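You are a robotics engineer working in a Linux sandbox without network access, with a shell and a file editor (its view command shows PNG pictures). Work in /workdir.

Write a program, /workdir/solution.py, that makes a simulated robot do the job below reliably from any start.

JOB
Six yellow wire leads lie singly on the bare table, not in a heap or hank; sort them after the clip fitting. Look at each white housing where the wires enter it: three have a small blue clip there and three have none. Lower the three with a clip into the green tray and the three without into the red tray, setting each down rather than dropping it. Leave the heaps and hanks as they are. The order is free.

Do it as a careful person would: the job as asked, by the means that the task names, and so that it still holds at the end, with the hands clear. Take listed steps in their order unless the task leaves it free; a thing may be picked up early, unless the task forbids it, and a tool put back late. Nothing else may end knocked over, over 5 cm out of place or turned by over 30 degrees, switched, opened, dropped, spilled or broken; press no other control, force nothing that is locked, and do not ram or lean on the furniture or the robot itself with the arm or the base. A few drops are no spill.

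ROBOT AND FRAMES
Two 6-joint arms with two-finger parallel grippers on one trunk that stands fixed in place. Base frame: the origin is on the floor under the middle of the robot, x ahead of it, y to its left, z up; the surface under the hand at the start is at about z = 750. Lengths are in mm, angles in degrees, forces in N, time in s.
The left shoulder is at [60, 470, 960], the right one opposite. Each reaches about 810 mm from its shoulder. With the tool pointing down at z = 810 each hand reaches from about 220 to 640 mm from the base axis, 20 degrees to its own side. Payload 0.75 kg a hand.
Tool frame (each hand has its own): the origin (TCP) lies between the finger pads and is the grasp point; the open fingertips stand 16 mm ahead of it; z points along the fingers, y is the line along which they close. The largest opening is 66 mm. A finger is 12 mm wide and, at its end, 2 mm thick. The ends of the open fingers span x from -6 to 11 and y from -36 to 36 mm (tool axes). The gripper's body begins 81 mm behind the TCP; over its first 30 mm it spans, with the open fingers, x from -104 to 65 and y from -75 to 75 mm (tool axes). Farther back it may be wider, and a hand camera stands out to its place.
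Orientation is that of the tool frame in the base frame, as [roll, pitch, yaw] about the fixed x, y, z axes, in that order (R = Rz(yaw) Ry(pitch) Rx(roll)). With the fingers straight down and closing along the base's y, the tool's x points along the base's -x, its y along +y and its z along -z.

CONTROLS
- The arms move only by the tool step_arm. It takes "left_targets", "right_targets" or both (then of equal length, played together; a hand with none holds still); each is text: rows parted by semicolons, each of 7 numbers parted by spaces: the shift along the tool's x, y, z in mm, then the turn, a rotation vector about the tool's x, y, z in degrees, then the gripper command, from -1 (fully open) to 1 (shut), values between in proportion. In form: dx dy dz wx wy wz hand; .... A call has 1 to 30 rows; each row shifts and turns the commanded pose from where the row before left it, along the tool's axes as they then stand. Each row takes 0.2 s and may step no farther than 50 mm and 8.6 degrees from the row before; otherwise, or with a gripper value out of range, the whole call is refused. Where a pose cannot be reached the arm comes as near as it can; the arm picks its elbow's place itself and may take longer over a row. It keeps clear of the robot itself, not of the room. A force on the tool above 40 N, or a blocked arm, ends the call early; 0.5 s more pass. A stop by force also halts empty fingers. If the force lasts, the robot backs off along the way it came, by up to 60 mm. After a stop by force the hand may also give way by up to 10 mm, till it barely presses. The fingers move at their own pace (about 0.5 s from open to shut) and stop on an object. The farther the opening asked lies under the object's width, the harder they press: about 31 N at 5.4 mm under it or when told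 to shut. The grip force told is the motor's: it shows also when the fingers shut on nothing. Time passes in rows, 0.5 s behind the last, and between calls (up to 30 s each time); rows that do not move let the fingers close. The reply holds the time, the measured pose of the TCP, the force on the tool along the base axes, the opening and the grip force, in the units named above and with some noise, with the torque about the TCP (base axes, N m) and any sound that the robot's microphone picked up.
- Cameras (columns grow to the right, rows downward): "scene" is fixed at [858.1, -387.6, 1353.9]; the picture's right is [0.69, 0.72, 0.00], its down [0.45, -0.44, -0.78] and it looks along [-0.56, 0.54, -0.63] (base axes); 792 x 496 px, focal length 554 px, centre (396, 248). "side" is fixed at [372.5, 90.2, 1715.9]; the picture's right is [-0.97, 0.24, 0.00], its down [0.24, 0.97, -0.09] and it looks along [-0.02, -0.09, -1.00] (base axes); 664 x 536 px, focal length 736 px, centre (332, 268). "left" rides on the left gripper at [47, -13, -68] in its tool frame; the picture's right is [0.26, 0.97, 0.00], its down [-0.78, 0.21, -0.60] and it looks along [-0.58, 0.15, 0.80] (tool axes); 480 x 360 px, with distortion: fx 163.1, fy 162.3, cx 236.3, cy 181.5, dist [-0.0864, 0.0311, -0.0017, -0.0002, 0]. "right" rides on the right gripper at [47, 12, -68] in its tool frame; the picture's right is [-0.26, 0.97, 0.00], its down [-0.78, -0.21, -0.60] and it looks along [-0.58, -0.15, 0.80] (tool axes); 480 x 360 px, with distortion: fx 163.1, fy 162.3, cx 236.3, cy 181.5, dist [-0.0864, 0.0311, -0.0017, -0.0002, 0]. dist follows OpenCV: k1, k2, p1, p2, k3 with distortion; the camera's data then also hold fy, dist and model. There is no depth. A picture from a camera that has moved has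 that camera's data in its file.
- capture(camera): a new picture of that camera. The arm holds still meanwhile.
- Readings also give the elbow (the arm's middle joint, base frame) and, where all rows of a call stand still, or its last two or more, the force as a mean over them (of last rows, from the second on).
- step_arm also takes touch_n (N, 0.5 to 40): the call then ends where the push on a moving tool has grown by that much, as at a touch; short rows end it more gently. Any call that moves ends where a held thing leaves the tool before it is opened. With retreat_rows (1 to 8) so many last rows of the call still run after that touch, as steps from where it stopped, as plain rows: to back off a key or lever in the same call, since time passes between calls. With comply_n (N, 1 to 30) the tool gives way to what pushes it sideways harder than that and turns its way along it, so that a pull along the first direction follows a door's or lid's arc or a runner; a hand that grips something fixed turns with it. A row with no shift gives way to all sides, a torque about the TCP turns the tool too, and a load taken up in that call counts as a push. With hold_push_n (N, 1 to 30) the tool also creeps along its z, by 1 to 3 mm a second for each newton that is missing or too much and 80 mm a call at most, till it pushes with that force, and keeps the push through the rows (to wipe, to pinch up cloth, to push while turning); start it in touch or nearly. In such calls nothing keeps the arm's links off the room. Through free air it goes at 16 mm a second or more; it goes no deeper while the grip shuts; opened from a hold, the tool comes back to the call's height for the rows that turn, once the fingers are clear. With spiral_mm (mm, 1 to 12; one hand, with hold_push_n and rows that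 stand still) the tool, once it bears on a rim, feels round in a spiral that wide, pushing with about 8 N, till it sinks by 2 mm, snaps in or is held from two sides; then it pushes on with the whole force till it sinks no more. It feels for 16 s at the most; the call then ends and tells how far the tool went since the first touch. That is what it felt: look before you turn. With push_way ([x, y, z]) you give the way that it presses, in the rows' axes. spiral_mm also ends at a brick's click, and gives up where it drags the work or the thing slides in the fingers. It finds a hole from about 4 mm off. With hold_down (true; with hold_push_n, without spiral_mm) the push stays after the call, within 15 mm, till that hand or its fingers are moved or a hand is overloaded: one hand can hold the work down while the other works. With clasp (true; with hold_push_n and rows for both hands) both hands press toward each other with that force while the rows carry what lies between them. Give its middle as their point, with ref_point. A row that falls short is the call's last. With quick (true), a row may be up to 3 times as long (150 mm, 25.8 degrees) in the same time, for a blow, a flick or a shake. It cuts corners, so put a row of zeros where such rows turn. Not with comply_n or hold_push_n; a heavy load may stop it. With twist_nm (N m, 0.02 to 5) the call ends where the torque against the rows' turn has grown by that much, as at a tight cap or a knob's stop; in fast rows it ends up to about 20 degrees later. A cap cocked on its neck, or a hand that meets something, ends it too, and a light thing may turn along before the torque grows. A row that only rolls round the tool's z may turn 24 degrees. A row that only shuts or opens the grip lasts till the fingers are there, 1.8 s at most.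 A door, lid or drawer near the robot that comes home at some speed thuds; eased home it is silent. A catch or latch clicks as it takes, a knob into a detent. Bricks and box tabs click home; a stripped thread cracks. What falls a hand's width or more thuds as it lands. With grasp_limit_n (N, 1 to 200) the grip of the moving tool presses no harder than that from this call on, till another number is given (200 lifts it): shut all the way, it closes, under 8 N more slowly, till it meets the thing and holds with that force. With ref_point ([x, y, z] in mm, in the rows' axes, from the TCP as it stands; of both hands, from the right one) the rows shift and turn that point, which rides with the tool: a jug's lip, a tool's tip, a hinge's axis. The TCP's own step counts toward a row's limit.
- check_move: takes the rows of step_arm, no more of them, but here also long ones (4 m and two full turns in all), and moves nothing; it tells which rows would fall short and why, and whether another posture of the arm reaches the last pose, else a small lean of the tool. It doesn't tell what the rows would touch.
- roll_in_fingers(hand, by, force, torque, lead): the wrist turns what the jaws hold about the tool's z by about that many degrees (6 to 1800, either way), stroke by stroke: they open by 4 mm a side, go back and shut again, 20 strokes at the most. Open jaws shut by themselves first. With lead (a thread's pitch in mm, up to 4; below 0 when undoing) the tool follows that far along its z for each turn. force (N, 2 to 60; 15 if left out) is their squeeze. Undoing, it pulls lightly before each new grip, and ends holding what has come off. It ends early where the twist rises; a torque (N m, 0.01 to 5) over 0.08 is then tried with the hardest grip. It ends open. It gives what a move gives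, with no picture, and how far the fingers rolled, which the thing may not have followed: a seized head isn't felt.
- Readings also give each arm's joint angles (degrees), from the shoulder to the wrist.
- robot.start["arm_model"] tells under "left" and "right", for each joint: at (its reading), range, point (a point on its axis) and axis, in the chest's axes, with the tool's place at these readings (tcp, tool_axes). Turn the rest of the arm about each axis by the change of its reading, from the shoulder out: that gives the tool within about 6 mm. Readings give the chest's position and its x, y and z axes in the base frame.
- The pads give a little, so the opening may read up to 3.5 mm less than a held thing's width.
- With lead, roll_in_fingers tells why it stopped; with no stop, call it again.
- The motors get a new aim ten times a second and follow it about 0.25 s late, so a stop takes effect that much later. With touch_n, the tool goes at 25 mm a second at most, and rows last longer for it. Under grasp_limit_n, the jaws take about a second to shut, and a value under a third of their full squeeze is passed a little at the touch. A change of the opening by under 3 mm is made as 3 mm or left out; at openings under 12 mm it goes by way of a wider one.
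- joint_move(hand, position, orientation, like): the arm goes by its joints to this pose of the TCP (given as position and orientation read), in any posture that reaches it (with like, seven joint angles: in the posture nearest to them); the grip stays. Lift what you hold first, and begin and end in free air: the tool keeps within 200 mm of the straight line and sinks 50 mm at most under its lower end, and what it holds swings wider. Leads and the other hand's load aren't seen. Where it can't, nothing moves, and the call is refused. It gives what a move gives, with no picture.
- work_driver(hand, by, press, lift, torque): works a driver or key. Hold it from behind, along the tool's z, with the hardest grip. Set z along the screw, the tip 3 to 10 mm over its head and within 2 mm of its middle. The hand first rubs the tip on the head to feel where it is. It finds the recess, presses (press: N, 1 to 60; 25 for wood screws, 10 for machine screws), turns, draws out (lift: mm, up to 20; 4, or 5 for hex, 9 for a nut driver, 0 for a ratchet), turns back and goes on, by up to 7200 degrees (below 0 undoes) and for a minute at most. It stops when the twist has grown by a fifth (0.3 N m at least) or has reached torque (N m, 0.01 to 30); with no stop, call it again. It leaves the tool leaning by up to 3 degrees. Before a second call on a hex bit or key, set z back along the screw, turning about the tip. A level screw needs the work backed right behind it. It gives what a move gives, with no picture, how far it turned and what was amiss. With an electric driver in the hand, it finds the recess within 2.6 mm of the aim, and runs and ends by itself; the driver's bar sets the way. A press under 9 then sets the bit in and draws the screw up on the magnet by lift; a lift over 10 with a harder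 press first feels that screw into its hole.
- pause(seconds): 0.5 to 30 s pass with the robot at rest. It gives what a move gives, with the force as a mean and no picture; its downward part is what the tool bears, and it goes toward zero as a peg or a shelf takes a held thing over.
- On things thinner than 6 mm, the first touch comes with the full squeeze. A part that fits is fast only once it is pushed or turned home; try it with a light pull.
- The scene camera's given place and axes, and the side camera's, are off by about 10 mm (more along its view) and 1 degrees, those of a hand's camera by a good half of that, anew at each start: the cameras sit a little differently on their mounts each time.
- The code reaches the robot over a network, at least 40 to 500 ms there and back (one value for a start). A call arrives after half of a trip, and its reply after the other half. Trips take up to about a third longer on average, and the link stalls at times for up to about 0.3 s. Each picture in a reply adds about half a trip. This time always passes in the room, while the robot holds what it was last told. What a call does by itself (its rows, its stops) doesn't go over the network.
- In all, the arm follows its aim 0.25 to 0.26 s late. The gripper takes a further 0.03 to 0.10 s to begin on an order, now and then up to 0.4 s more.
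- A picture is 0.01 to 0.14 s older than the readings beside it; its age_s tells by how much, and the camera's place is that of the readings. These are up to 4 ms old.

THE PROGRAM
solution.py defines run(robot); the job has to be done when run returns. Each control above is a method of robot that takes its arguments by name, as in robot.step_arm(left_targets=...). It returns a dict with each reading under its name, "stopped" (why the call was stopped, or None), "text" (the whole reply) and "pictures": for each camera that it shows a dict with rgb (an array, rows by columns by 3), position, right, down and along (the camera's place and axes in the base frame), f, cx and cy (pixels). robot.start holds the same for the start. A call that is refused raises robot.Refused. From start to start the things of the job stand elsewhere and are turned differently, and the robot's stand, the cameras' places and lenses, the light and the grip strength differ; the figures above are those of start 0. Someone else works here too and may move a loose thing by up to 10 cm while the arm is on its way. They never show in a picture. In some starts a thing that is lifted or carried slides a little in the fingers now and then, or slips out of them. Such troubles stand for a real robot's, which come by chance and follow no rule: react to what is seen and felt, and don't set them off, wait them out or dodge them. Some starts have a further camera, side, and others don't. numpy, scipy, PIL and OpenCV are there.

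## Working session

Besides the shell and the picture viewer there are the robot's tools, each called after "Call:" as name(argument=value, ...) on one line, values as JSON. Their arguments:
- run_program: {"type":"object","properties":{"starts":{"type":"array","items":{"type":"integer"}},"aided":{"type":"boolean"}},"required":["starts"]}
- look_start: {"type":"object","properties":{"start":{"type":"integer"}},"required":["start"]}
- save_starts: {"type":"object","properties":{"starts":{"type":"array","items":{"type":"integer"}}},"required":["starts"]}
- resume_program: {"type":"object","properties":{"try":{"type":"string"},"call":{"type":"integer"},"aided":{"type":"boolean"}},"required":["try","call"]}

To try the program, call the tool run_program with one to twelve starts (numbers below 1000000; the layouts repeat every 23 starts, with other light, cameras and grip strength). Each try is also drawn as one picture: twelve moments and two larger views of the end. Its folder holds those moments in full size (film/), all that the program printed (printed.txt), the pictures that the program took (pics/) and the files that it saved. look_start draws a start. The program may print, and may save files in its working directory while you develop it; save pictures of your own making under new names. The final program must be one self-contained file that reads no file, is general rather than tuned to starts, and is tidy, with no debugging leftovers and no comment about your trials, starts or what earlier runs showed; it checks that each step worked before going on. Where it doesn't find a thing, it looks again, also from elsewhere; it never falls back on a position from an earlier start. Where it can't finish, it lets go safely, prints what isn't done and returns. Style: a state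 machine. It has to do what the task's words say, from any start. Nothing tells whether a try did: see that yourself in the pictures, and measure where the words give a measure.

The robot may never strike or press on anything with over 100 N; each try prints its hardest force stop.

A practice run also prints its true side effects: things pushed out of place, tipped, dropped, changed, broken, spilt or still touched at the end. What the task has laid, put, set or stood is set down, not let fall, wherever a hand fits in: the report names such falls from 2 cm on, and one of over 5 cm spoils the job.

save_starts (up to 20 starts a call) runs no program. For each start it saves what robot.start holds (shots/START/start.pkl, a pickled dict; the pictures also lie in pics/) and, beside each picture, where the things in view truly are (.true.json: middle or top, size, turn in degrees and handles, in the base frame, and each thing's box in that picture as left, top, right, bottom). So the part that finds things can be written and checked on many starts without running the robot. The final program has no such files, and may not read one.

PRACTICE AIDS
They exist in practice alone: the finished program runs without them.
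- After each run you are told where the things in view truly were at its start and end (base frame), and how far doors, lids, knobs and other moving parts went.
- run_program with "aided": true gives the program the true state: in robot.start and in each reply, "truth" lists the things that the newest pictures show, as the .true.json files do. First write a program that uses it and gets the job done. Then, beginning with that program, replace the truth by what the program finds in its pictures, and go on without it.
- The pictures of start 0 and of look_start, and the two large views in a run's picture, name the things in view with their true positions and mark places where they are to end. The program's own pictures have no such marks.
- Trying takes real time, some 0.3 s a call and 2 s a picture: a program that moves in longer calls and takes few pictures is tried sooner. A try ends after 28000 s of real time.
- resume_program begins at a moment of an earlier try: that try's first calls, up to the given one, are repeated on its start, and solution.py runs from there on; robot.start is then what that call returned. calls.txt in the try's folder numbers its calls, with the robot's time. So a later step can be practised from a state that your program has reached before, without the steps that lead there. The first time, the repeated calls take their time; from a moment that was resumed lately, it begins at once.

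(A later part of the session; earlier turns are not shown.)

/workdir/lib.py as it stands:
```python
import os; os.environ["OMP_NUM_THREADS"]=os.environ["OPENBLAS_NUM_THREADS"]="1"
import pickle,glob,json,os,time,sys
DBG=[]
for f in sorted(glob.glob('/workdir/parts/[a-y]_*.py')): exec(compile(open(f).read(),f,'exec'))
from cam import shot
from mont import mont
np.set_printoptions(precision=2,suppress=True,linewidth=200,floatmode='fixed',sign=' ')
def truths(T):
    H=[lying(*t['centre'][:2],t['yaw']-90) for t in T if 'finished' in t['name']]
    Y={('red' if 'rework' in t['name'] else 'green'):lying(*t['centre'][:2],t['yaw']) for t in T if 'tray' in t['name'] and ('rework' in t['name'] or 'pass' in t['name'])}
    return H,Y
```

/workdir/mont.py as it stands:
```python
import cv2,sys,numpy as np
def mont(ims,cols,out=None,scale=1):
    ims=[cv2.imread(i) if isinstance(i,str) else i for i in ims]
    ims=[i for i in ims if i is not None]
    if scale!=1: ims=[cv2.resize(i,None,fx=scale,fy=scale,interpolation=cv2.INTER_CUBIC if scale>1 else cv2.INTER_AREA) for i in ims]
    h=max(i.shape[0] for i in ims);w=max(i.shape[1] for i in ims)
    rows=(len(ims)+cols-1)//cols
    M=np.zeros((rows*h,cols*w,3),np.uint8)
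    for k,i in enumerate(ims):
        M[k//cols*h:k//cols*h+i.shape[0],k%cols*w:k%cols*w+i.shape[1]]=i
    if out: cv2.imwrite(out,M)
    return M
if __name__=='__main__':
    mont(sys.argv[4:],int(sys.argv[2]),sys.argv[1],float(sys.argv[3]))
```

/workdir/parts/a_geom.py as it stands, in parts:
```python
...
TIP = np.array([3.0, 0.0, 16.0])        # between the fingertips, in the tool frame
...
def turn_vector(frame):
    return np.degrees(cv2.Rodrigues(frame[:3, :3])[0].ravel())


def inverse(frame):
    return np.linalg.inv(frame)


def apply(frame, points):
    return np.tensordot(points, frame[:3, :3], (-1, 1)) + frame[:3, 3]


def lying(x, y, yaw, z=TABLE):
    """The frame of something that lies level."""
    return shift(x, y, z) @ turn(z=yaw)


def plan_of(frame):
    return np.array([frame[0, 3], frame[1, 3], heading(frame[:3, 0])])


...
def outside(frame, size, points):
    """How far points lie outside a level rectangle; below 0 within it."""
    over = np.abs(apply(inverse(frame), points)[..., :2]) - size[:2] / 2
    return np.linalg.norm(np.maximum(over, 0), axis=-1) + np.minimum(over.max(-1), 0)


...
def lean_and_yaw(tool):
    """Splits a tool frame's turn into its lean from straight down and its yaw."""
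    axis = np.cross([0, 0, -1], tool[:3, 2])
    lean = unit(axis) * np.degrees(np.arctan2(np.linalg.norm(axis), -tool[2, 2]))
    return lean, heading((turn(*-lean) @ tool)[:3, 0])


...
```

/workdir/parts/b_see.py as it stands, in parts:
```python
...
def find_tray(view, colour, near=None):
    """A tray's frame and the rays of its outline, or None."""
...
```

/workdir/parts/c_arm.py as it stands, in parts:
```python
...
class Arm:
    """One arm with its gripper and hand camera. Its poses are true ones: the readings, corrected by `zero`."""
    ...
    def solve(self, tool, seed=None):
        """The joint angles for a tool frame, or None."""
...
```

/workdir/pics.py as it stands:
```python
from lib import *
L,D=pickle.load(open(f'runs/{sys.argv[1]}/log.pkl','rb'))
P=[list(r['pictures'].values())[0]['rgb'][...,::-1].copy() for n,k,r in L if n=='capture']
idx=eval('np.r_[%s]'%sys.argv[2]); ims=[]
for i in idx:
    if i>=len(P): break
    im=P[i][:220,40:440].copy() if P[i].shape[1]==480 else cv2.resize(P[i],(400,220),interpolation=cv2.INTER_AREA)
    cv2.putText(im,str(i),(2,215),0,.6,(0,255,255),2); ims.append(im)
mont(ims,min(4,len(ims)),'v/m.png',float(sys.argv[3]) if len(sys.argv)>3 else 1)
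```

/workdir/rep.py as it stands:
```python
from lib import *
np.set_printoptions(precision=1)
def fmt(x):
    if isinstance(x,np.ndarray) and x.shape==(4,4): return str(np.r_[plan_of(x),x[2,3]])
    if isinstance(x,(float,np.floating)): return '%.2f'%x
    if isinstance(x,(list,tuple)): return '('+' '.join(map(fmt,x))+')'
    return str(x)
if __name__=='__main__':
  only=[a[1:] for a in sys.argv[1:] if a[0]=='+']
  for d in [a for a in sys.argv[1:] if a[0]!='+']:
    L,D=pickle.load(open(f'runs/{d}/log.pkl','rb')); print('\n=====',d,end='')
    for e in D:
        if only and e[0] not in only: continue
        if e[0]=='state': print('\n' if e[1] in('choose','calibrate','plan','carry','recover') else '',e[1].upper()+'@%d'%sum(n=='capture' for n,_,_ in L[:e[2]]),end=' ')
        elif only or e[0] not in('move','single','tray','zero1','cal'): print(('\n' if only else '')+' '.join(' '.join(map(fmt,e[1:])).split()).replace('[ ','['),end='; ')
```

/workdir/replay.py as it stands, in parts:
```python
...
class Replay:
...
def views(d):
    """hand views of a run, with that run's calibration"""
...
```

Call:
run_program(starts=[25,29,30,33,34,35], aided=true)

```text
start 25: the program ran to its end; ended at 355 s after 214 calls; force stops 0; side effects: none; picture: runs/017_start25/film.png
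truly, at the start (base frame, mm): finished wire lead middle [400.0, 82.0, 754.0], turned 0.0 degrees; pass tray middle [584.0, 100.0, 763.0], turned -134.0 degrees; finished wire lead middle [400.0, -138.0, 754.0], turned 0.0 degrees; rework tray middle [503.0, -127.0, 763.0], turned -90.0 degrees; finished wire lead middle [340.0, 82.0, 754.0], turned 0.0 degrees; finished wire lead middle [340.0, -138.0, 754.0], turned 0.0 degrees; finished wire lead middle [280.0, 82.0, 754.0], turned 0.0 degrees; finished wire lead middle [280.0, -138.0, 754.0], turned 0.0 degrees; flexible wire lead middle [575.0, 260.0, 783.0], turned 122.0 degrees; checker power switch middle [588.0, -47.0, 791.0], turned to -12.0 degrees (shut -12.0, open 12.0); checker test key middle [588.0, -85.0, 794.0], slid to -0.0 (shut 0.0, open 3.0); flexible wire lead middle [601.0, 260.0, 775.0], turned 135.0 degrees; banded lead hank middle [611.0, 292.0, 769.0], turned -90.0 degrees; parts scale tare button middle [489.0, -364.0, 769.0], slid to -0.0 (shut 0.0, open 2.0); clip checker middle [615.0, -85.0, 778.0], turned -90.0 degrees; parts scale middle [575.0, -309.0, 759.0], turned -90.0 degrees
truly, at the end (base frame, mm): finished wire lead middle [632.0, 160.0, 760.0], turned -37.0 degrees; pass tray middle [586.0, 112.0, 763.0], turned -135.0 degrees; finished wire lead middle [508.0, -188.0, 758.0], turned 178.0 degrees; rework tray middle [507.0, -125.0, 763.0], turned -90.0 degrees; finished wire lead middle [535.0, 74.0, 758.0], turned 124.0 degrees; finished wire lead middle [531.0, -184.0, 758.0], turned -177.0 degrees; finished wire lead middle [551.0, 49.0, 779.0], turned 139.0 degrees; finished wire lead middle [486.0, -186.0, 758.0], turned -174.0 degrees; parts scale tare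 button middle [489.0, -364.0, 769.0], slid to -0.0 (shut 0.0, open 2.0); banded lead hank middle [611.0, 292.0, 769.0], turned -90.0 degrees; flexible wire lead middle [575.0, 260.0, 783.0], turned 122.0 degrees; parts scale middle [575.0, -309.0, 759.0], turned -90.0 degrees; retainer clip middle [574.0, 432.0, 752.0], turned 170.0 degrees; retainer clip middle [593.0, 428.0, 764.0], turned -26.0 degrees; flexible wire lead middle [601.0, 260.0, 775.0], turned 135.0 degrees; retainer clip middle [594.0, 453.0, 767.0], turned -91.0 degrees
truly, parts that move: checker power switch turns from -12 (shut) to 12 (open) degrees: -12 at the start, -12 to -12 on the way, -12 at the end; checker test key slides from 0 (shut) to 3 (open) mm: -0 at the start, -0 to -0 on the way, -0 at the end; parts scale tare button slides from 0 (shut) to 2 (open) mm: -0 at the start, -0 to -0 on the way, -0 at the end

start 29: the program ran to its end; ended at 443 s after 225 calls; force stops 0; side effects: none; picture: runs/017_start29/film.png
truly, at the start (base frame, mm): finished wire lead middle [400.0, 132.0, 754.0], turned 0.0 degrees; pass tray middle [518.0, 125.0, 763.0], turned 172.0 degrees; finished wire lead middle [400.0, -88.0, 754.0], turned 0.0 degrees; rework tray middle [503.0, -77.0, 763.0], turned -90.0 degrees; finished wire lead middle [340.0, 132.0, 754.0], turned 0.0 degrees; finished wire lead middle [340.0, -88.0, 754.0], turned 0.0 degrees; finished wire lead middle [280.0, 132.0, 754.0], turned 0.0 degrees; finished wire lead middle [280.0, -88.0, 754.0], turned 0.0 degrees; checker power switch middle [588.0, 3.0, 791.0], turned to -12.0 degrees (shut -12.0, open 12.0); flexible wire lead middle [575.0, 310.0, 783.0], turned 122.0 degrees;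 checker test key middle [588.0, -35.0, 794.0], slid to -0.0 (shut 0.0, open 3.0); flexible wire lead middle [601.0, 310.0, 775.0], turned 135.0 degrees; banded lead hank middle [611.0, 342.0, 769.0], turned -90.0 degrees; clip checker middle [615.0, -35.0, 778.0], turned -90.0 degrees; parts scale tare button middle [489.0, -314.0, 769.0], slid to -0.0 (shut 0.0, open 2.0)
truly, at the end (base frame, mm): finished wire lead middle [456.0, 132.0, 758.0], turned 94.0 degrees; pass tray middle [517.0, 126.0, 763.0], turned 171.0 degrees; finished wire lead middle [501.0, -141.0, 758.0], turned 179.0 degrees; rework tray middle [506.0, -77.0, 763.0], turned -90.0 degrees; finished wire lead middle [453.0, 108.0, 758.0], turned 83.0 degrees; finished wire lead middle [521.0, -137.0, 758.0], turned 180.0 degrees; finished wire lead middle [460.0, 158.0, 758.0], turned 72.0 degrees; finished wire lead middle [479.0, -135.0, 758.0], turned 177.0 degrees; parts scale tare button middle [489.0, -314.0, 769.0], slid to -0.0 (shut 0.0, open 2.0); flexible wire lead middle [575.0, 310.0, 783.0], turned 122.0 degrees; banded lead hank middle [611.0, 342.0, 769.0], turned -90.0 degrees; flexible wire lead middle [601.0, 310.0, 775.0], turned 135.0 degrees; parts scale middle [575.0, -259.0, 759.0], turned -90.0 degrees; retainer clip middle [588.0, 474.0, 760.0], turned 62.0 degrees; retainer clip middle [593.0, 478.0, 764.0], turned -26.0 degrees; retainer clip middle [587.0, 499.0, 758.0], turned 124.0 degrees
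truly, parts that move: checker power switch turns from -12 (shut) to 12 (open) degrees: -12 at the start, -12 to -12 on the way, -12 at the end; checker test key slides from 0 (shut) to 3 (open) mm: -0 at the start, -0 to -0 on the way, -0 at the end; parts scale tare button slides from 0 (shut) to 2 (open) mm: -0 at the start, -0 to -0 on the way, -0 at the end

start 30: the program ran to its end; ended at 327 s after 213 calls; force stops 0; side effects: none; picture: runs/017_start30/film.png
truly, at the start (base frame, mm): finished wire lead middle [450.0, 132.0, 754.0], turned 0.0 degrees; pass tray middle [581.0, 134.0, 763.0], turned -48.0 degrees; finished wire lead middle [450.0, -88.0, 754.0], turned 0.0 degrees; rework tray middle [553.0, -77.0, 763.0], turned -90.0 degrees; finished wire lead middle [390.0, 132.0, 754.0], turned 0.0 degrees; finished wire lead middle [390.0, -88.0, 754.0], turned 0.0 degrees; finished wire lead middle [330.0, 132.0, 754.0], turned 0.0 degrees; finished wire lead middle [330.0, -88.0, 754.0], turned 0.0 degrees; parts scale tare button middle [539.0, -314.0, 769.0], slid to -0.0 (shut 0.0, open 2.0); checker test key middle [638.0, -35.0, 794.0], slid to -0.0 (shut 0.0, open 3.0); checker power switch middle [638.0, 3.0, 791.0], turned to -12.0 degrees (shut -12.0, open 12.0); parts scale middle [625.0, -259.0, 759.0], turned -90.0 degrees; clip checker middle [665.0, -35.0, 778.0], turned -90.0 degrees; flexible wire lead middle [625.0, 309.0, 783.0], turned 122.0 degrees
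truly, at the end (base frame, mm): finished wire lead middle [533.0, 179.0, 758.0], turned 46.0 degrees; pass tray middle [577.0, 136.0, 763.0], turned -47.0 degrees; finished wire lead middle [555.0, -140.0, 759.0], turned -180.0 degrees; rework tray middle [551.0, -77.0, 763.0], turned -90.0 degrees; finished wire lead middle [520.0, 163.0, 758.0], turned 44.0 degrees; finished wire lead middle [579.0, -139.0, 758.0], turned -179.0 degrees; finished wire lead middle [549.0, 193.0, 758.0], turned 36.0 degrees; finished wire lead middle [531.0, -142.0, 758.0], turned -178.0 degrees; parts scale tare button middle [539.0, -314.0, 769.0], slid to -0.0 (shut 0.0, open 2.0); flexible wire lead middle [625.0, 309.0, 783.0], turned 122.0 degrees; banded lead hank middle [661.0, 342.0, 769.0], turned -90.0 degrees; parts scale middle [625.0, -259.0, 759.0], turned -90.0 degrees; flexible wire lead middle [651.0, 310.0, 775.0], turned 135.0 degrees; retainer clip middle [624.0, 482.0, 752.0], turned 170.0 degrees; retainer clip middle [638.0, 473.0, 760.0], turned 62.0 degrees
truly, parts that move: parts scale tare button slides from 0 (shut) to 2 (open) mm: -0 at the start, -0 to -0 on the way, -0 at the end; checker test key slides from 0 (shut) to 3 (open) mm: -0 at the start, -0 to -0 on the way, -0 at the end; checker power switch turns from -12 (shut) to 12 (open) degrees: -12 at the start, -12 to -12 on the way, -12 at the end

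start 33: the program ran to its end; ended at 346 s after 227 calls; force stops 0; side effects: none; picture: runs/017_start33/film.png
truly, at the start (base frame, mm): finished wire lead middle [400.0, 82.0, 754.0], turned 0.0 degrees; pass tray middle [517.0, 106.0, 763.0], turned -63.0 degrees; finished wire lead middle [400.0, -138.0, 754.0], turned 0.0 degrees; rework tray middle [503.0, -127.0, 763.0], turned -90.0 degrees; finished wire lead middle [340.0, 82.0, 754.0], turned 0.0 degrees; finished wire lead middle [340.0, -138.0, 754.0], turned 0.0 degrees; finished wire lead middle [280.0, 82.0, 754.0], turned 0.0 degrees; finished wire lead middle [280.0, -138.0, 754.0], turned 0.0 degrees; retainer clip middle [280.0, 72.0, 755.0], turned 0.0 degrees; retainer clip middle [340.0, 72.0, 755.0], turned 0.0 degrees; parts scale tare button middle [489.0, -364.0, 769.0], slid to -0.0 (shut 0.0, open 2.0); parts scale middle [575.0, -309.0, 759.0], turned -90.0 degrees; checker test key middle [588.0, -85.0, 794.0], slid to -0.0 (shut 0.0, open 3.0); checker power switch middle [588.0, -47.0, 791.0], turned to -12.0 degrees (shut -12.0, open 12.0); clip checker middle [615.0, -85.0, 778.0], turned -90.0 degrees; flexible wire lead middle [575.0, 260.0, 783.0], turned 122.0 degrees
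truly, at the end (base frame, mm): finished wire lead middle [492.0, 158.0, 758.0], turned 40.0 degrees; pass tray middle [520.0, 104.0, 763.0], turned -63.0 degrees; finished wire lead middle [490.0, -64.0, 759.0], turned -1.0 degrees; rework tray middle [504.0, -127.0, 763.0], turned -90.0 degrees; finished wire lead middle [472.0, 146.0, 758.0], turned 28.0 degrees; finished wire lead middle [522.0, -191.0, 758.0], turned 177.0 degrees; finished wire lead middle [511.0, 167.0, 759.0], turned 25.0 degrees; finished wire lead middle [486.0, -189.0, 758.0], turned -177.0 degrees; parts scale tare button middle [489.0, -364.0, 769.0], slid to -0.0 (shut 0.0, open 2.0); parts scale middle [575.0, -309.0, 759.0], turned -90.0 degrees; flexible wire lead middle [575.0, 260.0, 783.0], turned 122.0 degrees; banded lead hank middle [611.0, 292.0, 769.0], turned -90.0 degrees; flexible wire lead middle [601.0, 260.0, 775.0], turned 135.0 degrees; checker test key middle [588.0, -85.0, 794.0], slid to -0.0 (shut 0.0, open 3.0)
truly, parts that move: parts scale tare button slides from 0 (shut) to 2 (open) mm: -0 at the start, -0 to -0 on the way, -0 at the end; checker test key slides from 0 (shut) to 3 (open) mm: -0 at the start, -0 to -0 on the way, -0 at the end; checker power switch turns from -12 (shut) to 12 (open) degrees: -12 at the start, -12 to -12 on the way, -12 at the end

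start 34: the program ran to its end; ended at 371 s after 207 calls; force stops 0; side effects: none; picture: runs/017_start34/film.png
truly, at the start (base frame, mm): finished wire lead middle [350.0, 82.0, 754.0], turned 0.0 degrees; pass tray middle [503.0, 130.0, 763.0], turned 2.0 degrees; finished wire lead middle [350.0, -138.0, 754.0], turned 0.0 degrees; rework tray middle [453.0, -127.0, 763.0], turned -90.0 degrees; finished wire lead middle [290.0, 82.0, 754.0], turned 0.0 degrees; finished wire lead middle [290.0, -138.0, 754.0], turned 0.0 degrees; finished wire lead middle [230.0, 82.0, 754.0], turned 0.0 degrees; finished wire lead middle [230.0, -138.0, 754.0], turned 0.0 degrees; flexible wire lead middle [525.0, 260.0, 783.0], turned 122.0 degrees; flexible wire lead middle [551.0, 260.0, 775.0], turned 135.0 degrees; banded lead hank middle [561.0, 292.0, 769.0], turned -90.0 degrees; checker test key middle [538.0, -85.0, 794.0], slid to -0.0 (shut 0.0, open 3.0); checker power switch middle [538.0, -47.0, 791.0], turned to -12.0 degrees (shut -12.0, open 12.0); parts scale tare button middle [439.0, -364.0, 769.0], slid to -0.0 (shut 0.0, open 2.0); clip checker middle [565.0, -85.0, 778.0], turned -90.0 degrees; parts scale middle [525.0, -309.0, 759.0], turned -90.0 degrees
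truly, at the end (base frame, mm): finished wire lead middle [442.0, 122.0, 758.0], turned 105.0 degrees; pass tray middle [503.0, 128.0, 763.0], turned 3.0 degrees; finished wire lead middle [450.0, -191.0, 759.0], turned 177.0 degrees; rework tray middle [453.0, -130.0, 763.0], turned -90.0 degrees; finished wire lead middle [444.0, 98.0, 758.0], turned 97.0 degrees; finished wire lead middle [472.0, -67.0, 758.0], turned -10.0 degrees; finished wire lead middle [442.0, 142.0, 758.0], turned 90.0 degrees; finished wire lead middle [439.0, -66.0, 758.0], turned 10.0 degrees; parts scale tare button middle [439.0, -364.0, 769.0], slid to -0.0 (shut 0.0, open 2.0); flexible wire lead middle [525.0, 260.0, 783.0], turned 122.0 degrees; banded lead hank middle [561.0, 292.0, 769.0], turned -90.0 degrees; parts scale middle [525.0, -309.0, 759.0], turned -90.0 degrees; flexible wire lead middle [551.0, 260.0, 775.0], turned 135.0 degrees; retainer clip middle [543.0, 428.0, 764.0], turned -26.0 degrees; retainer clip middle [539.0, 469.0, 771.0], turned 23.0 degrees; retainer clip middle [549.0, 436.0, 765.0], turned -82.0 degrees
truly, parts that move: checker test key slides from 0 (shut) to 3 (open) mm: -0 at the start, -0 to -0 on the way, -0 at the end; checker power switch turns from -12 (shut) to 12 (open) degrees: -12 at the start, -12 to -12 on the way, -12 at the end; parts scale tare button slides from 0 (shut) to 2 (open) mm: -0 at the start, -0 to -0 on the way, -0 at the end

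start 35: the program ran to its end; ended at 390 s after 215 calls; force stops 0; side effects: none; picture: runs/017_start35/film.png
truly, at the start (base frame, mm): finished wire lead middle [400.0, 132.0, 754.0], turned 0.0 degrees; pass tray middle [506.0, 143.0, 763.0], turned 56.0 degrees; finished wire lead middle [400.0, -88.0, 754.0], turned 0.0 degrees; rework tray middle [503.0, -77.0, 763.0], turned -90.0 degrees; finished wire lead middle [340.0, 132.0, 754.0], turned 0.0 degrees; finished wire lead middle [340.0, -88.0, 754.0], turned 0.0 degrees; finished wire lead middle [280.0, 132.0, 754.0], turned 0.0 degrees; finished wire lead middle [280.0, -88.0, 754.0], turned 0.0 degrees; checker test key middle [588.0, -35.0, 794.0], slid to -0.0 (shut 0.0, open 3.0); checker power switch middle [588.0, 3.0, 791.0], turned to -12.0 degrees (shut -12.0, open 12.0); parts scale tare button middle [489.0, -314.0, 769.0], slid to -0.0 (shut 0.0, open 2.0); clip checker middle [615.0, -35.0, 778.0], turned -90.0 degrees; parts scale middle [575.0, -259.0, 759.0], turned -90.0 degrees; flexible wire lead middle [575.0, 310.0, 783.0], turned 122.0 degrees; flexible wire lead middle [601.0, 310.0, 775.0], turned 135.0 degrees; banded lead hank middle [611.0, 342.0, 769.0], turned -90.0 degrees
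truly, at the end (base frame, mm): finished wire lead middle [536.0, 189.0, 758.0], turned -19.0 degrees; pass tray middle [503.0, 139.0, 763.0], turned 55.0 degrees; finished wire lead middle [510.0, -136.0, 758.0], turned -179.0 degrees; rework tray middle [507.0, -75.0, 763.0], turned -88.0 degrees; finished wire lead middle [517.0, 205.0, 758.0], turned -31.0 degrees; finished wire lead middle [533.0, -135.0, 758.0], turned -179.0 degrees; finished wire lead middle [558.0, 179.0, 759.0], turned -41.0 degrees; finished wire lead middle [489.0, -136.0, 758.0], turned -178.0 degrees; parts scale tare button middle [489.0, -314.0, 769.0], slid to -0.0 (shut 0.0, open 2.0); flexible wire lead middle [575.0, 310.0, 783.0], turned 122.0 degrees; banded lead hank middle [611.0, 342.0, 769.0], turned -90.0 degrees; flexible wire lead middle [601.0, 310.0, 775.0], turned 135.0 degrees; parts scale middle [575.0, -259.0, 759.0], turned -90.0 degrees; retainer clip middle [574.0, 482.0, 752.0], turned 170.0 degrees; retainer clip middle [588.0, 474.0, 760.0], turned 62.0 degrees; retainer clip middle [575.0, 504.0, 762.0], turned 101.0 degrees
truly, parts that move: checker test key slides from 0 (shut) to 3 (open) mm: -0 at the start, -0 to -0 on the way, -0 at the end; checker power switch turns from -12 (shut) to 12 (open) degrees: -12 at the start, -12 to -12 on the way, -12 at the end; parts scale tare button slides from 0 (shut) to 2 (open) mm: -0 at the start, -0 to -0 on the way, -0 at the end
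```

```bash
cd /workdir; cat runs/017_*/printed.txt; sed -i "s/not in('move','single','tray','zero1','cal')/not in('move','single','tray','zero1','cal','in tray')/" rep.py; python3 rep.py 017_start25 | tail -n 10 | cut -c1-220; python3 pics.py 017_start25 26:38
```

```text
 CHOOSE@25  INSPECT@25 [280.2 74.3 -90.5 750.0] 0.25 -4.00;  READ_CLIP@26 [278.2 74.1 -90.3 750.0] 0.37 22.25 [0.2 -2.0 0.3]; 
 PLAN@27 50.49 10 26 [10.0 -0.0 0.0] [-62.2 -24.0 7.9] [0.0 -0.4] -1.96;  GRASP@27 [-0.5 0.7 3.6]; 
 CARRY@27  LINE_UP@27 [-2.3 4.5 -0.1];  SET_DOWN@28 [6.3 -2.4 27.8];  VERIFY@28 
 CHOOSE@29  INSPECT@29 [339.7 75.1 -90.5 750.0] 0.20 14.00;  READ_CLIP@30 [338.3 74.1 -91.6 750.0] 0.37 22.50 [1.0 -1.4 -1.1]; 
 PLAN@31 56.47 0 26 [0.0 0.0 0.0] [-62.0 12.0 -9.9] [0.1 -0.2] 6.97;  GRASP@31 [-0.4 -0.4 1.9]; 
 CARRY@31  LINE_UP@31 [-2.7 1.0 -0.8];  SET_DOWN@32 [1.7 -0.9 3.8];  VERIFY@32 
 CHOOSE@33  INSPECT@33 [399.7 74.6 -90.5 750.0] 0.18 -30.00;  READ_CLIP@34 [398.1 74.0 -90.5 750.0] 0.35 24.00 [0.6 -1.6 -0.0]; 
 PLAN@35 37.48 10 26 [10.0 -0.1 0.0] [61.9 -3.0 -169.3] [0.1 0.4] -12.44;  GRASP@35 [0.4 -0.8 3.7]; 
 CARRY@35  LINE_UP@35 [-0.1 3.8 -0.3];  SET_DOWN@36 [1.6 -0.6 7.1];  VERIFY@36 
 CHOOSE@37 
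```

View /workdir/v/m.png

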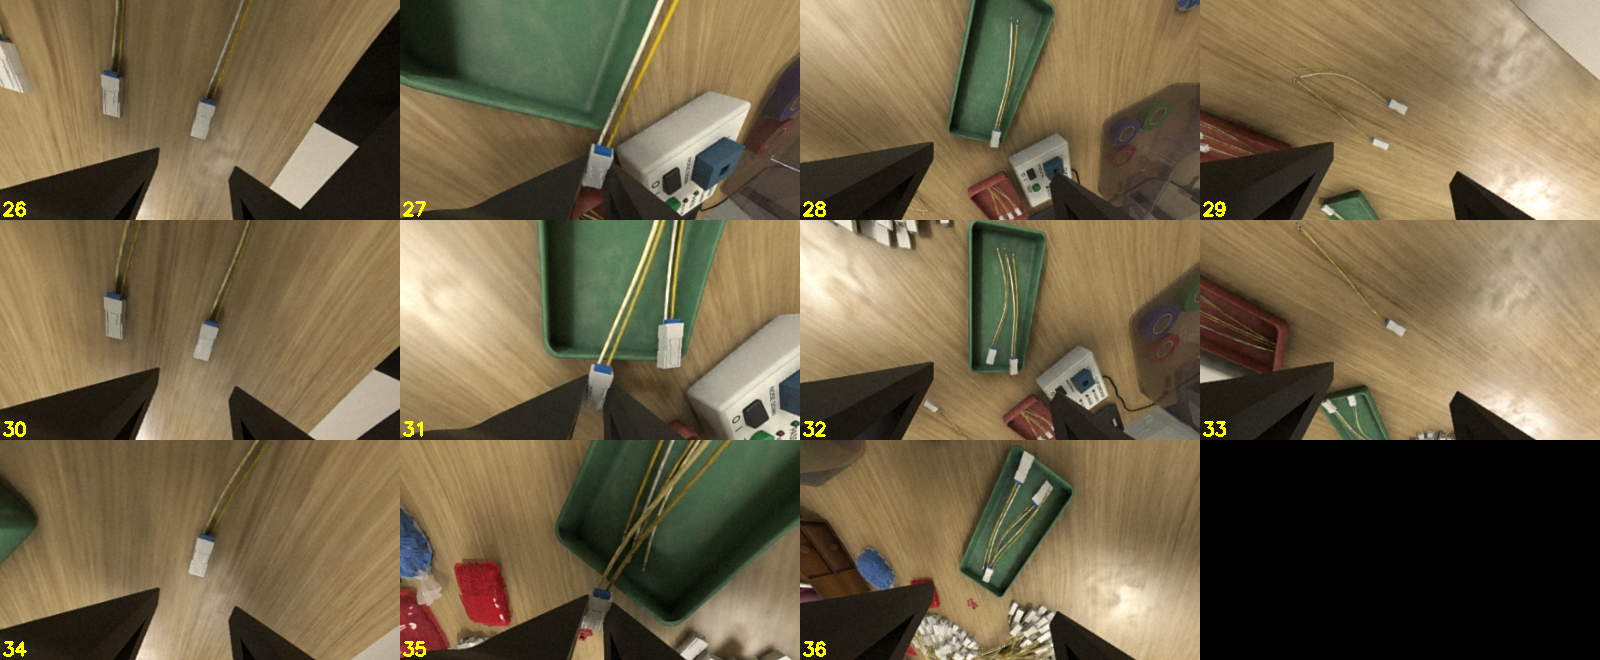

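```bash
cd /workdir && cat calls.py; python3 - <<'E'
from replay import *
V=views('017_start25')
for i in (24,25,27,28,31,32,35,36):
    v=V[i];H,Y=truths(v.truth)
    if 'green' in Y:
        r=find_tray(v,'green',Y['green']); print(i,plan_of(Y['green']),None if r is None else plan_of(r[0]))
L,D=pickle.load(open('runs/017_start25/log.pkl','rb'))
print([ (e[1],e[2]) for e in D if e[0]=='state' and e[1] in('carry','set_down','verify')][9:12])
print([t for t in L[0][2]['truth'] if 'checker' in t['name'] or 'scale' in t['name']])
E
```

```text
from lib import *
L,D=pickle.load(open(f'runs/{sys.argv[1]}/log.pkl','rb'))
print()
for i in eval('range(len(L))[%s]'%sys.argv[2]):
    n,k,r=L[i]
    if n=='step_arm':
        s=list(k)[0].split('_')[0]; R=np.array([[float(v) for v in row.split()] for row in k[s+'_targets'].split(';')])
        print(i,s[0],len(R),R[:,:3].sum(0).round(1),r[s+'_position'],'F',r[s+'_contact_force'],'w',r[s+'_grip_width'],r[s+'_finger_force'],(r['stopped'] or '')[:70],[l[:90] for l in r['text'].split('\n') if 'reach' in l or 'sound' in l or 'heard' in l])
    else: print(i,n)
24 [ 584.00  100.00 -134.00] None
25 [ 584.00  100.00 -134.00] [ 586.90   88.29   45.21]
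27 [ 584.00  100.00 -134.00] [ 582.11   89.78   45.15]
28 [ 591.00  112.00 -134.00] [ 591.81  102.83   45.12]
31 [ 591.00  112.00 -134.00] [ 590.07  100.34   44.96]
32 [ 587.00  115.00 -135.00] [ 588.46  105.46   45.16]
35 [ 587.00  115.00 -135.00] [ 585.59  108.18   44.28]
36 [ 586.00  112.00 -135.00] [ 586.11  103.12   43.53]
[('carry', 137), ('set_down', 140), ('verify', 148)]
[{'name': 'checker power switch', 'centre': [588.0, -47.0, 791.0], 'moves': 'turns', 'axis': [1.0, 0.0, 0.0], 'pivot': [588.0, -47.0, 790.0], 'now': -12.0, 'shut_open': [-12.0, 12.0]}, {'name': 'checker test key', 'centre': [588.0, -85.0, 794.0], 'moves': 'slides', 'axis': [0.0, 0.0, -1.0], 'now': -0.0, 'shut_open': [0.0, 3.0]}, {'name': 'parts scale tare button', 'centre': [489.0, -364.0, 769.0], 'handles': [[489.0, -364.0, 771.0]], 'moves': 'slides', 'axis': [0.0, 0.0, -1.0], 'now': -0.0, 'shut_open': [0.0, 2.0]}, {'name': 'clip checker', 'centre': [615.0, -85.0, 778.0], 'size': [130.0, 100.0, 57.0], 'yaw': -90.0, 'tilt': 0, 'foot_top_z': [750.0, 807.0]}, {'name': 'parts scale', 'centre': [575.0, -309.0, 759.0], 'size': [170.0, 220.0, 18.0], 'yaw': -90.0, 'tilt': 0, 'foot_top_z': [750.0, 768.0]}]
```

```bash
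cd /workdir && python3 calls.py 017_start25 135:149; python3 - <<'E'
from lib import *
L,D=pickle.load(open('runs/017_start25/log.pkl','rb'))
i=[k for k,e in enumerate(D) if e[0]=='state' and e[2]==137][0]
for e in D[i:i+14]:
    if e[0]=='move': print(apply(e[2],TIP),apply(e[3],TIP)-apply(e[2],TIP),lean_and_yaw(e[2]),turn_vector(e[3]@inverse(e[2])))
o=''
for s in range(23):
    T=[]
    for f in glob.glob(f'shots/{s}/pics/*.true.json'):
        j=json.load(open(f)); T+= j if isinstance(j,list) else j.get('things',[])
    T=[dict(t,centre=t.get('centre',t.get('middle'))) for t in T]
    H,Y=truths(T); r=Y['red']; g=Y['green']; ch=lying(r[0,3]+112,r[1,3]+42,-90)
    yl=max(h[1,3] for h in H); x0=min(h[0,3] for h in H)
    c=[min(outside(ch,np.array([130,100.]),apply(g,np.array([e*105,a,0.]))) for a in(-30,0,30)) for e in (1,-1)]
    print(s,'x0',x0,yl,'red',plan_of(r),'green',plan_of(g),'checker gap %.0f'%min(c))
E
```

```text
135 l 2 [  0.40  -2.80 -18.30] [280.2, 84.3, 770.9] F [0.7, -3.0, -6.0] w 10.1 32.9  []
136 l 4 [ -6.60   1.80 -24.20] [279.9, 83.9, 800.2] F [8.0, -14.8, -5.2] w 10.1 33.5  []
137 l 30 [ -82.90 -120.60   28.90] [454.2, 32.4, 801.8] F [-14.2, 16.5, 2.6] w 10.1 32.8  []
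138 l 20 [-27.30  64.10  29.10] [532.9, 4.8, 801.6] F [-21.0, 21.1, 2.3] w 10.1 32.7  []
139 capture
140 l 4 [ 40.30  -1.50 -15.40] [550.1, 42.8, 794.4] F [21.6, -20.4, -6.7] w 10.1 33.3  []
141 l 3 [ -2.20 -18.20  33.20] [553.2, 40.9, 792.5] F [-14.3, 12.2, 9.8] w 10.1 33.2  []
142 l 3 [-3.50  0.70  3.80] [554.3, 37.2, 792.1] F [-6.6, 6.4, 10.0] w 10.1 32.7  []
143 l 1 [ 0.20 -0.80  1.80] [554.4, 36.7, 792.0] F [-4.3, 4.6, 11.5] w 10.1 33.3  []
144 l 1 [ 0.20 -0.80  1.80] [554.9, 36.2, 791.8] F [-7.4, 5.8, 13.4] w 10.1 32.8  []
145 l 1 [  0.40   9.50 -12.10] [555.0, 36.0, 791.9] F [-1.2, -0.2, 6.3] w 10.1 32.9  []
146 l 2 [ 0.00  0.00  0.00] [555.3, 36.1, 792.5] F [-11.4, 9.3, 6.1] w 16.6 0.0  []
147 l 5 [ -0.10  14.60 -57.40] [544.6, 50.8, 821.3] F [20.3, -17.3, -5.6] w 16.9 0.1  []
148 l 9 [  38.60   10.80 -125.70] [544.6, 109.7, 938.1] F [-0.6, -1.1, -7.5] w 16.9 0.0  []
[538.48  -1.54 790.62] [ 0.61 -1.23 -0.79] (array([-15.02, -21.31,  -0.00]), 52.457196252245375) [ 0.05 -0.25 -0.11]
[ 558.84   33.53  792.23] [-2.72  1.58 -9.77] (array([-13.66, -19.86,  -0.00]), 52.31893186341804) [ 0.13  1.01  0.25]
[ 557.63   31.93  773.15] [ 1.90 -0.27  8.78] (array([-18.50, -16.02,  -0.00]), 51.03966883723137) [-0.26 -0.50  0.08]
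[ 555.23   28.74  768.00] [ 5.42 -1.70 14.12] (array([-20.88, -14.04,  -0.00]), 50.39853326375692) [-1.09 -1.19  0.12]
[ 551.34   39.97  816.05] [-0.15  0.59 -4.57] (array([-22.31, -15.38,  -0.00]), 50.50872988094807) [ 0.06 -0.04  0.00]
[ 549.09  102.40  928.91] [-0.47 -0.10 -3.30] (array([ -9.81, -12.64,  -0.00]), 50.494042148091665) [-0.13  0.49 -0.26]
0 x0 330.0 132.0 red [553.00 -77.00 -90.00] green [565.00 148.00 -95.00] checker gap 31
1 x0 280.0 132.0 red [475.00 -72.00  83.00] green [ 518.00  126.00   34.00] checker gap 90
2 x0 280.0 82.0 red [ 503.00 -127.00  -90.00] green [ 584.00  100.00 -134.00] checker gap 40
3 x0 280.0 132.0 red [503.00 -77.00 -90.00] green [ 518.00  139.00 -148.00] checker gap 123
4 x0 230.0 132.0 red [420.00 -61.00 -97.00] green [ 481.00  141.00  169.00] checker gap 46
5 x0 330.0 182.0 red [538.00  -4.00 -87.00] green [ 598.00  155.00  177.00] checker gap 17
6 x0 280.0 132.0 red [503.00 -77.00 -90.00] green [ 518.00  125.00  171.00] checker gap 49
7 x0 330.0 132.0 red [553.00 -77.00 -90.00] green [581.00 134.00 -47.00] checker gap 7
8 x0 330.0 132.0 red [553.00 -77.00 -90.00] green [524.00 136.00 -81.00] checker gap 45
9 x0 280.0 132.0 red [484.00 -48.00 -86.00] green [549.00 163.00 -35.00] checker gap 19
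10 x0 280.0 82.0 red [ 503.00 -127.00  -90.00] green [517.00 106.00 -63.00] checker gap 32
11 x0 230.0 82.0 red [ 453.00 -127.00  -90.00] green [ 503.00  130.00    2.00] checker gap 124
12 x0 280.0 132.0 red [503.00 -77.00 -90.00] green [ 506.00  143.00   56.00] checker gap 93
13 x0 280.0 82.0 red [ 489.00 -104.00   84.00] green [524.00  59.00  -8.00] checker gap 12
14 x0 280.0 132.0 red [503.00 -77.00 -90.00] green [ 549.00  163.00 -146.00] checker gap 99
15 x0 280.0 182.0 red [503.00 -27.00 -90.00] green [ 534.00  185.00  120.00] checker gap 4
16 x0 230.0 82.0 red [ 453.00 -127.00  -90.00] green [ 512.00   91.00  180.00] checker gap 81
17 x0 280.0 132.0 red [503.00 -77.00 -90.00] green [ 517.00  129.00    1.00] checker gap 71
18 x0 230.0 132.0 red [453.00 -77.00 -90.00] green [ 464.00  157.00 -136.00] checker gap 111
19 x0 330.0 82.0 red [ 553.00 -127.00  -90.00] green [ 606.00  108.00 -174.00] checker gap 109
20 x0 230.0 132.0 red [453.00 -77.00 -90.00] green [ 559.00  144.00   24.00] checker gap 59
21 x0 330.0 182.0 red [553.00 -27.00 -90.00] green [ 568.00  209.00 -152.00] checker gap 136
22 x0 280.0 132.0 red [503.00 -77.00 -90.00] green [ 499.00  143.00 -122.00] checker gap 97
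```

```bash
cd /workdir && cat > t9.py <<'E'
from replay import *
import PIL
im=np.full((900,1800,3),255,np.uint8)
for r,d in enumerate(['017_start25','017_start30','017_start34']):
    rb=Replay(d); a=Arm(rb,'left')
    for e in rb.D:
        if e[0]=='move' and e[1]=='left':
            reach=np.linalg.norm(apply(e[3],a.wrist)[:2]-a.shoulder[:2])
            for j in range(6):
                if abs(e[4][j])>.9:
                    cv2.circle(im,(int(j*300+(reach-350)/450*290),int(r*300+150-e[5][j]*45)),2,(0,0,255) if e[4][j]>0 else (255,0,0),-1)
    for j in range(6):
        cv2.rectangle(im,(j*300,r*300),(j*300+300,r*300+300),(0,0,0),1)
        for k in(-2,-1,0,1,2): cv2.line(im,(j*300,r*300+150+45*k),(j*300+300,r*300+150+45*k),(200,200,200) if k else (0,0,0),1)
cv2.imwrite('v/m.png',cv2.resize(im,None,fx=.8,fy=.8,interpolation=cv2.INTER_AREA))
for d in sorted(glob.glob('runs/017*')):
    L,D=pickle.load(open(d+'/log.pkl','rb')); o=[]
    for k,e in enumerate(D):
        if e[0]=='state' and e[1]=='set_down': m=D[k+1]; o.append((apply(m[3],TIP)-apply(m[2],TIP))[2])
    print(d,np.array(o),np.array([e[1][2] for e in D if e[0]=='touch']))
E
python3 t9.py
```

```text
runs/017_start25 [-1.64 -0.87 -0.35 -9.77 -1.68 -5.04] [  3.22   6.29   3.67   5.65   4.13   5.56   3.61  27.79   1.91   3.82   3.73   7.08]
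runs/017_start29 [-1.25  0.54 -0.40 -0.32 -0.31 -0.41] [ 2.98  3.52  3.38  2.87  3.30  2.90  2.84  4.16  3.28  4.22  4.15  4.70]
runs/017_start30 [-0.90 -1.22 -0.68 -1.77 -0.80 -2.05] [ 5.04  5.70  5.54  7.43  5.48  5.70  2.17  2.39  1.72  2.11  1.90  2.02]
runs/017_start33 [-0.22 -0.23 -5.32 -1.33 -1.12  1.11] [ 2.38  4.37  2.78  4.02  4.30  5.57  1.04  0.01  0.91  0.95  0.70  0.87]
runs/017_start34 [-7.64 -6.63 -0.85 -0.92  1.52 -0.96] [ 4.89  5.27  4.59  5.41  3.47  3.31  4.87  5.52  5.50  5.84  5.38  5.00]
runs/017_start35 [-0.71 -0.82 -1.36 -7.93 -7.88  0.20] [ 3.25  3.82  2.85  3.28  3.19  2.83  4.16  4.85  3.64  6.75  4.24  4.35]
```

View /workdir/v/m.png

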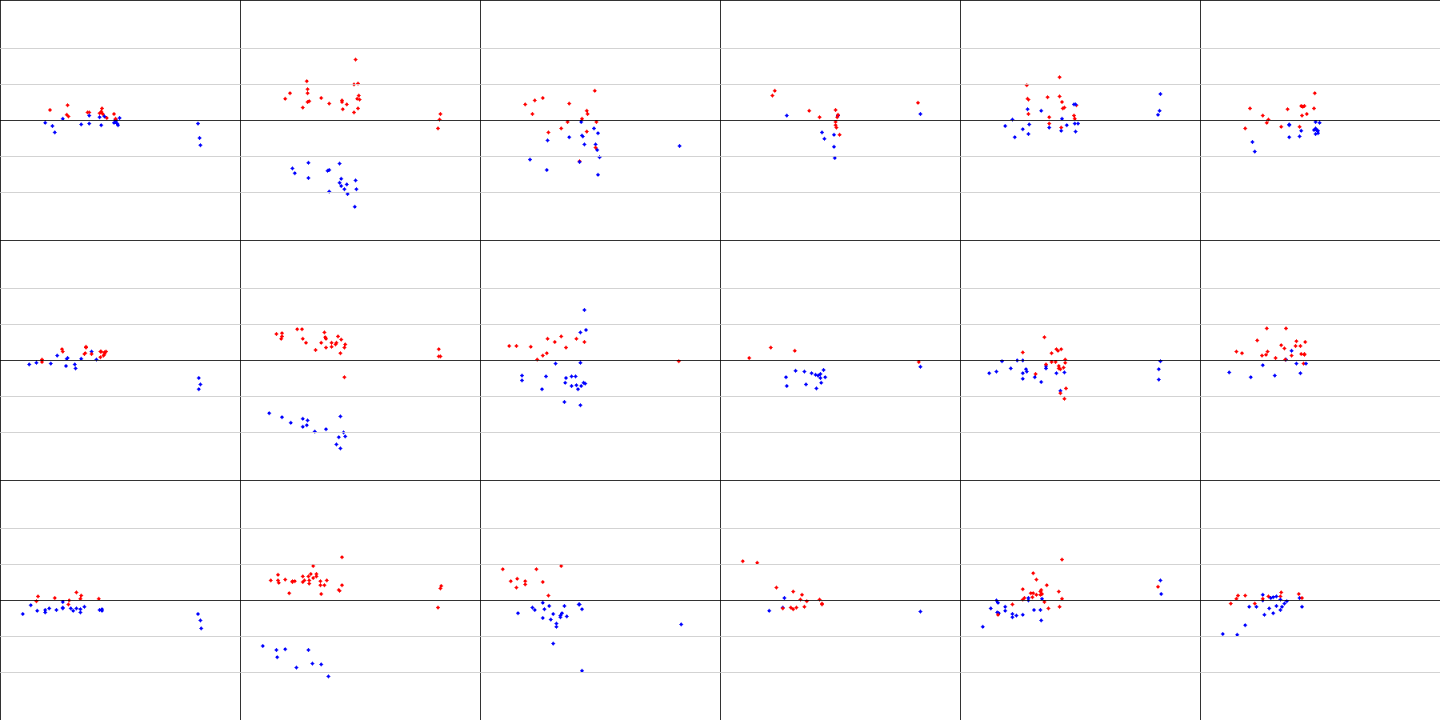

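```bash
cd /workdir && cat > t9.py <<'E'
from replay import *
for d in sorted(glob.glob('runs/017*')):
    rb=Replay(d[5:]); D=rb.D; last=None
    for k,e in enumerate(D):
        if e[0]=='move': last=e
        if e[0]=='state' and e[1]=='set_down':
            m=D[k+1]; dz=(apply(m[3],TIP)-apply(m[2],TIP))[2]
            if dz<-4 or m[4][1]<0:
                a=Arm(rb,m[1]); J=lambda t:a.solve(t,m[6])
                print('%.1f'%dz,'way',(J(m[2])-J(last[3]))[[1,2,4]],'miss',(J(m[3])-J(m[2]))[[1,2,4]],'lag before',last[5][[1,2,4]],'after',m[5][[1,2,4]])
E
python3 t9.py
```

```text
-9.8 way [-1.78  2.39  1.16] miss [ 0.68  0.31 -0.16] lag before [ 0.33 -0.37 -0.09] after [-1.91 -0.06  0.41]
-5.0 way [-2.76  4.01 -1.18] miss [-0.04  0.99 -0.52] lag before [ 0.56 -1.03  0.49] after [-1.68 -0.77  0.43]
-5.3 way [-2.18  2.81  5.69] miss [ 0.48  0.09  0.01] lag before [ 0.33 -0.22 -0.19] after [-2.13  0.53 -0.22]
-7.6 way [-8.12 15.23 -7.48] miss [ 0.92 -0.23  0.18] lag before [-0.14  0.98 -0.72] after [-2.37  0.84 -0.50]
-6.6 way [-5.51  9.78  0.46] miss [ 0.91 -0.48 -0.26] lag before [-0.14  1.06 -0.89] after [-2.66  1.22 -0.05]
-7.9 way [-2.00  3.11 -1.93] miss [ 0.90 -0.01 -0.07] lag before [ 0.22  0.06 -0.21] after [-2.09  0.51 -0.21]
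-7.9 way [-1.95  3.09 -0.90] miss [ 0.75  0.11 -0.10] lag before [ 0.52 -0.42  0.27] after [-2.08  0.21  0.02]
```

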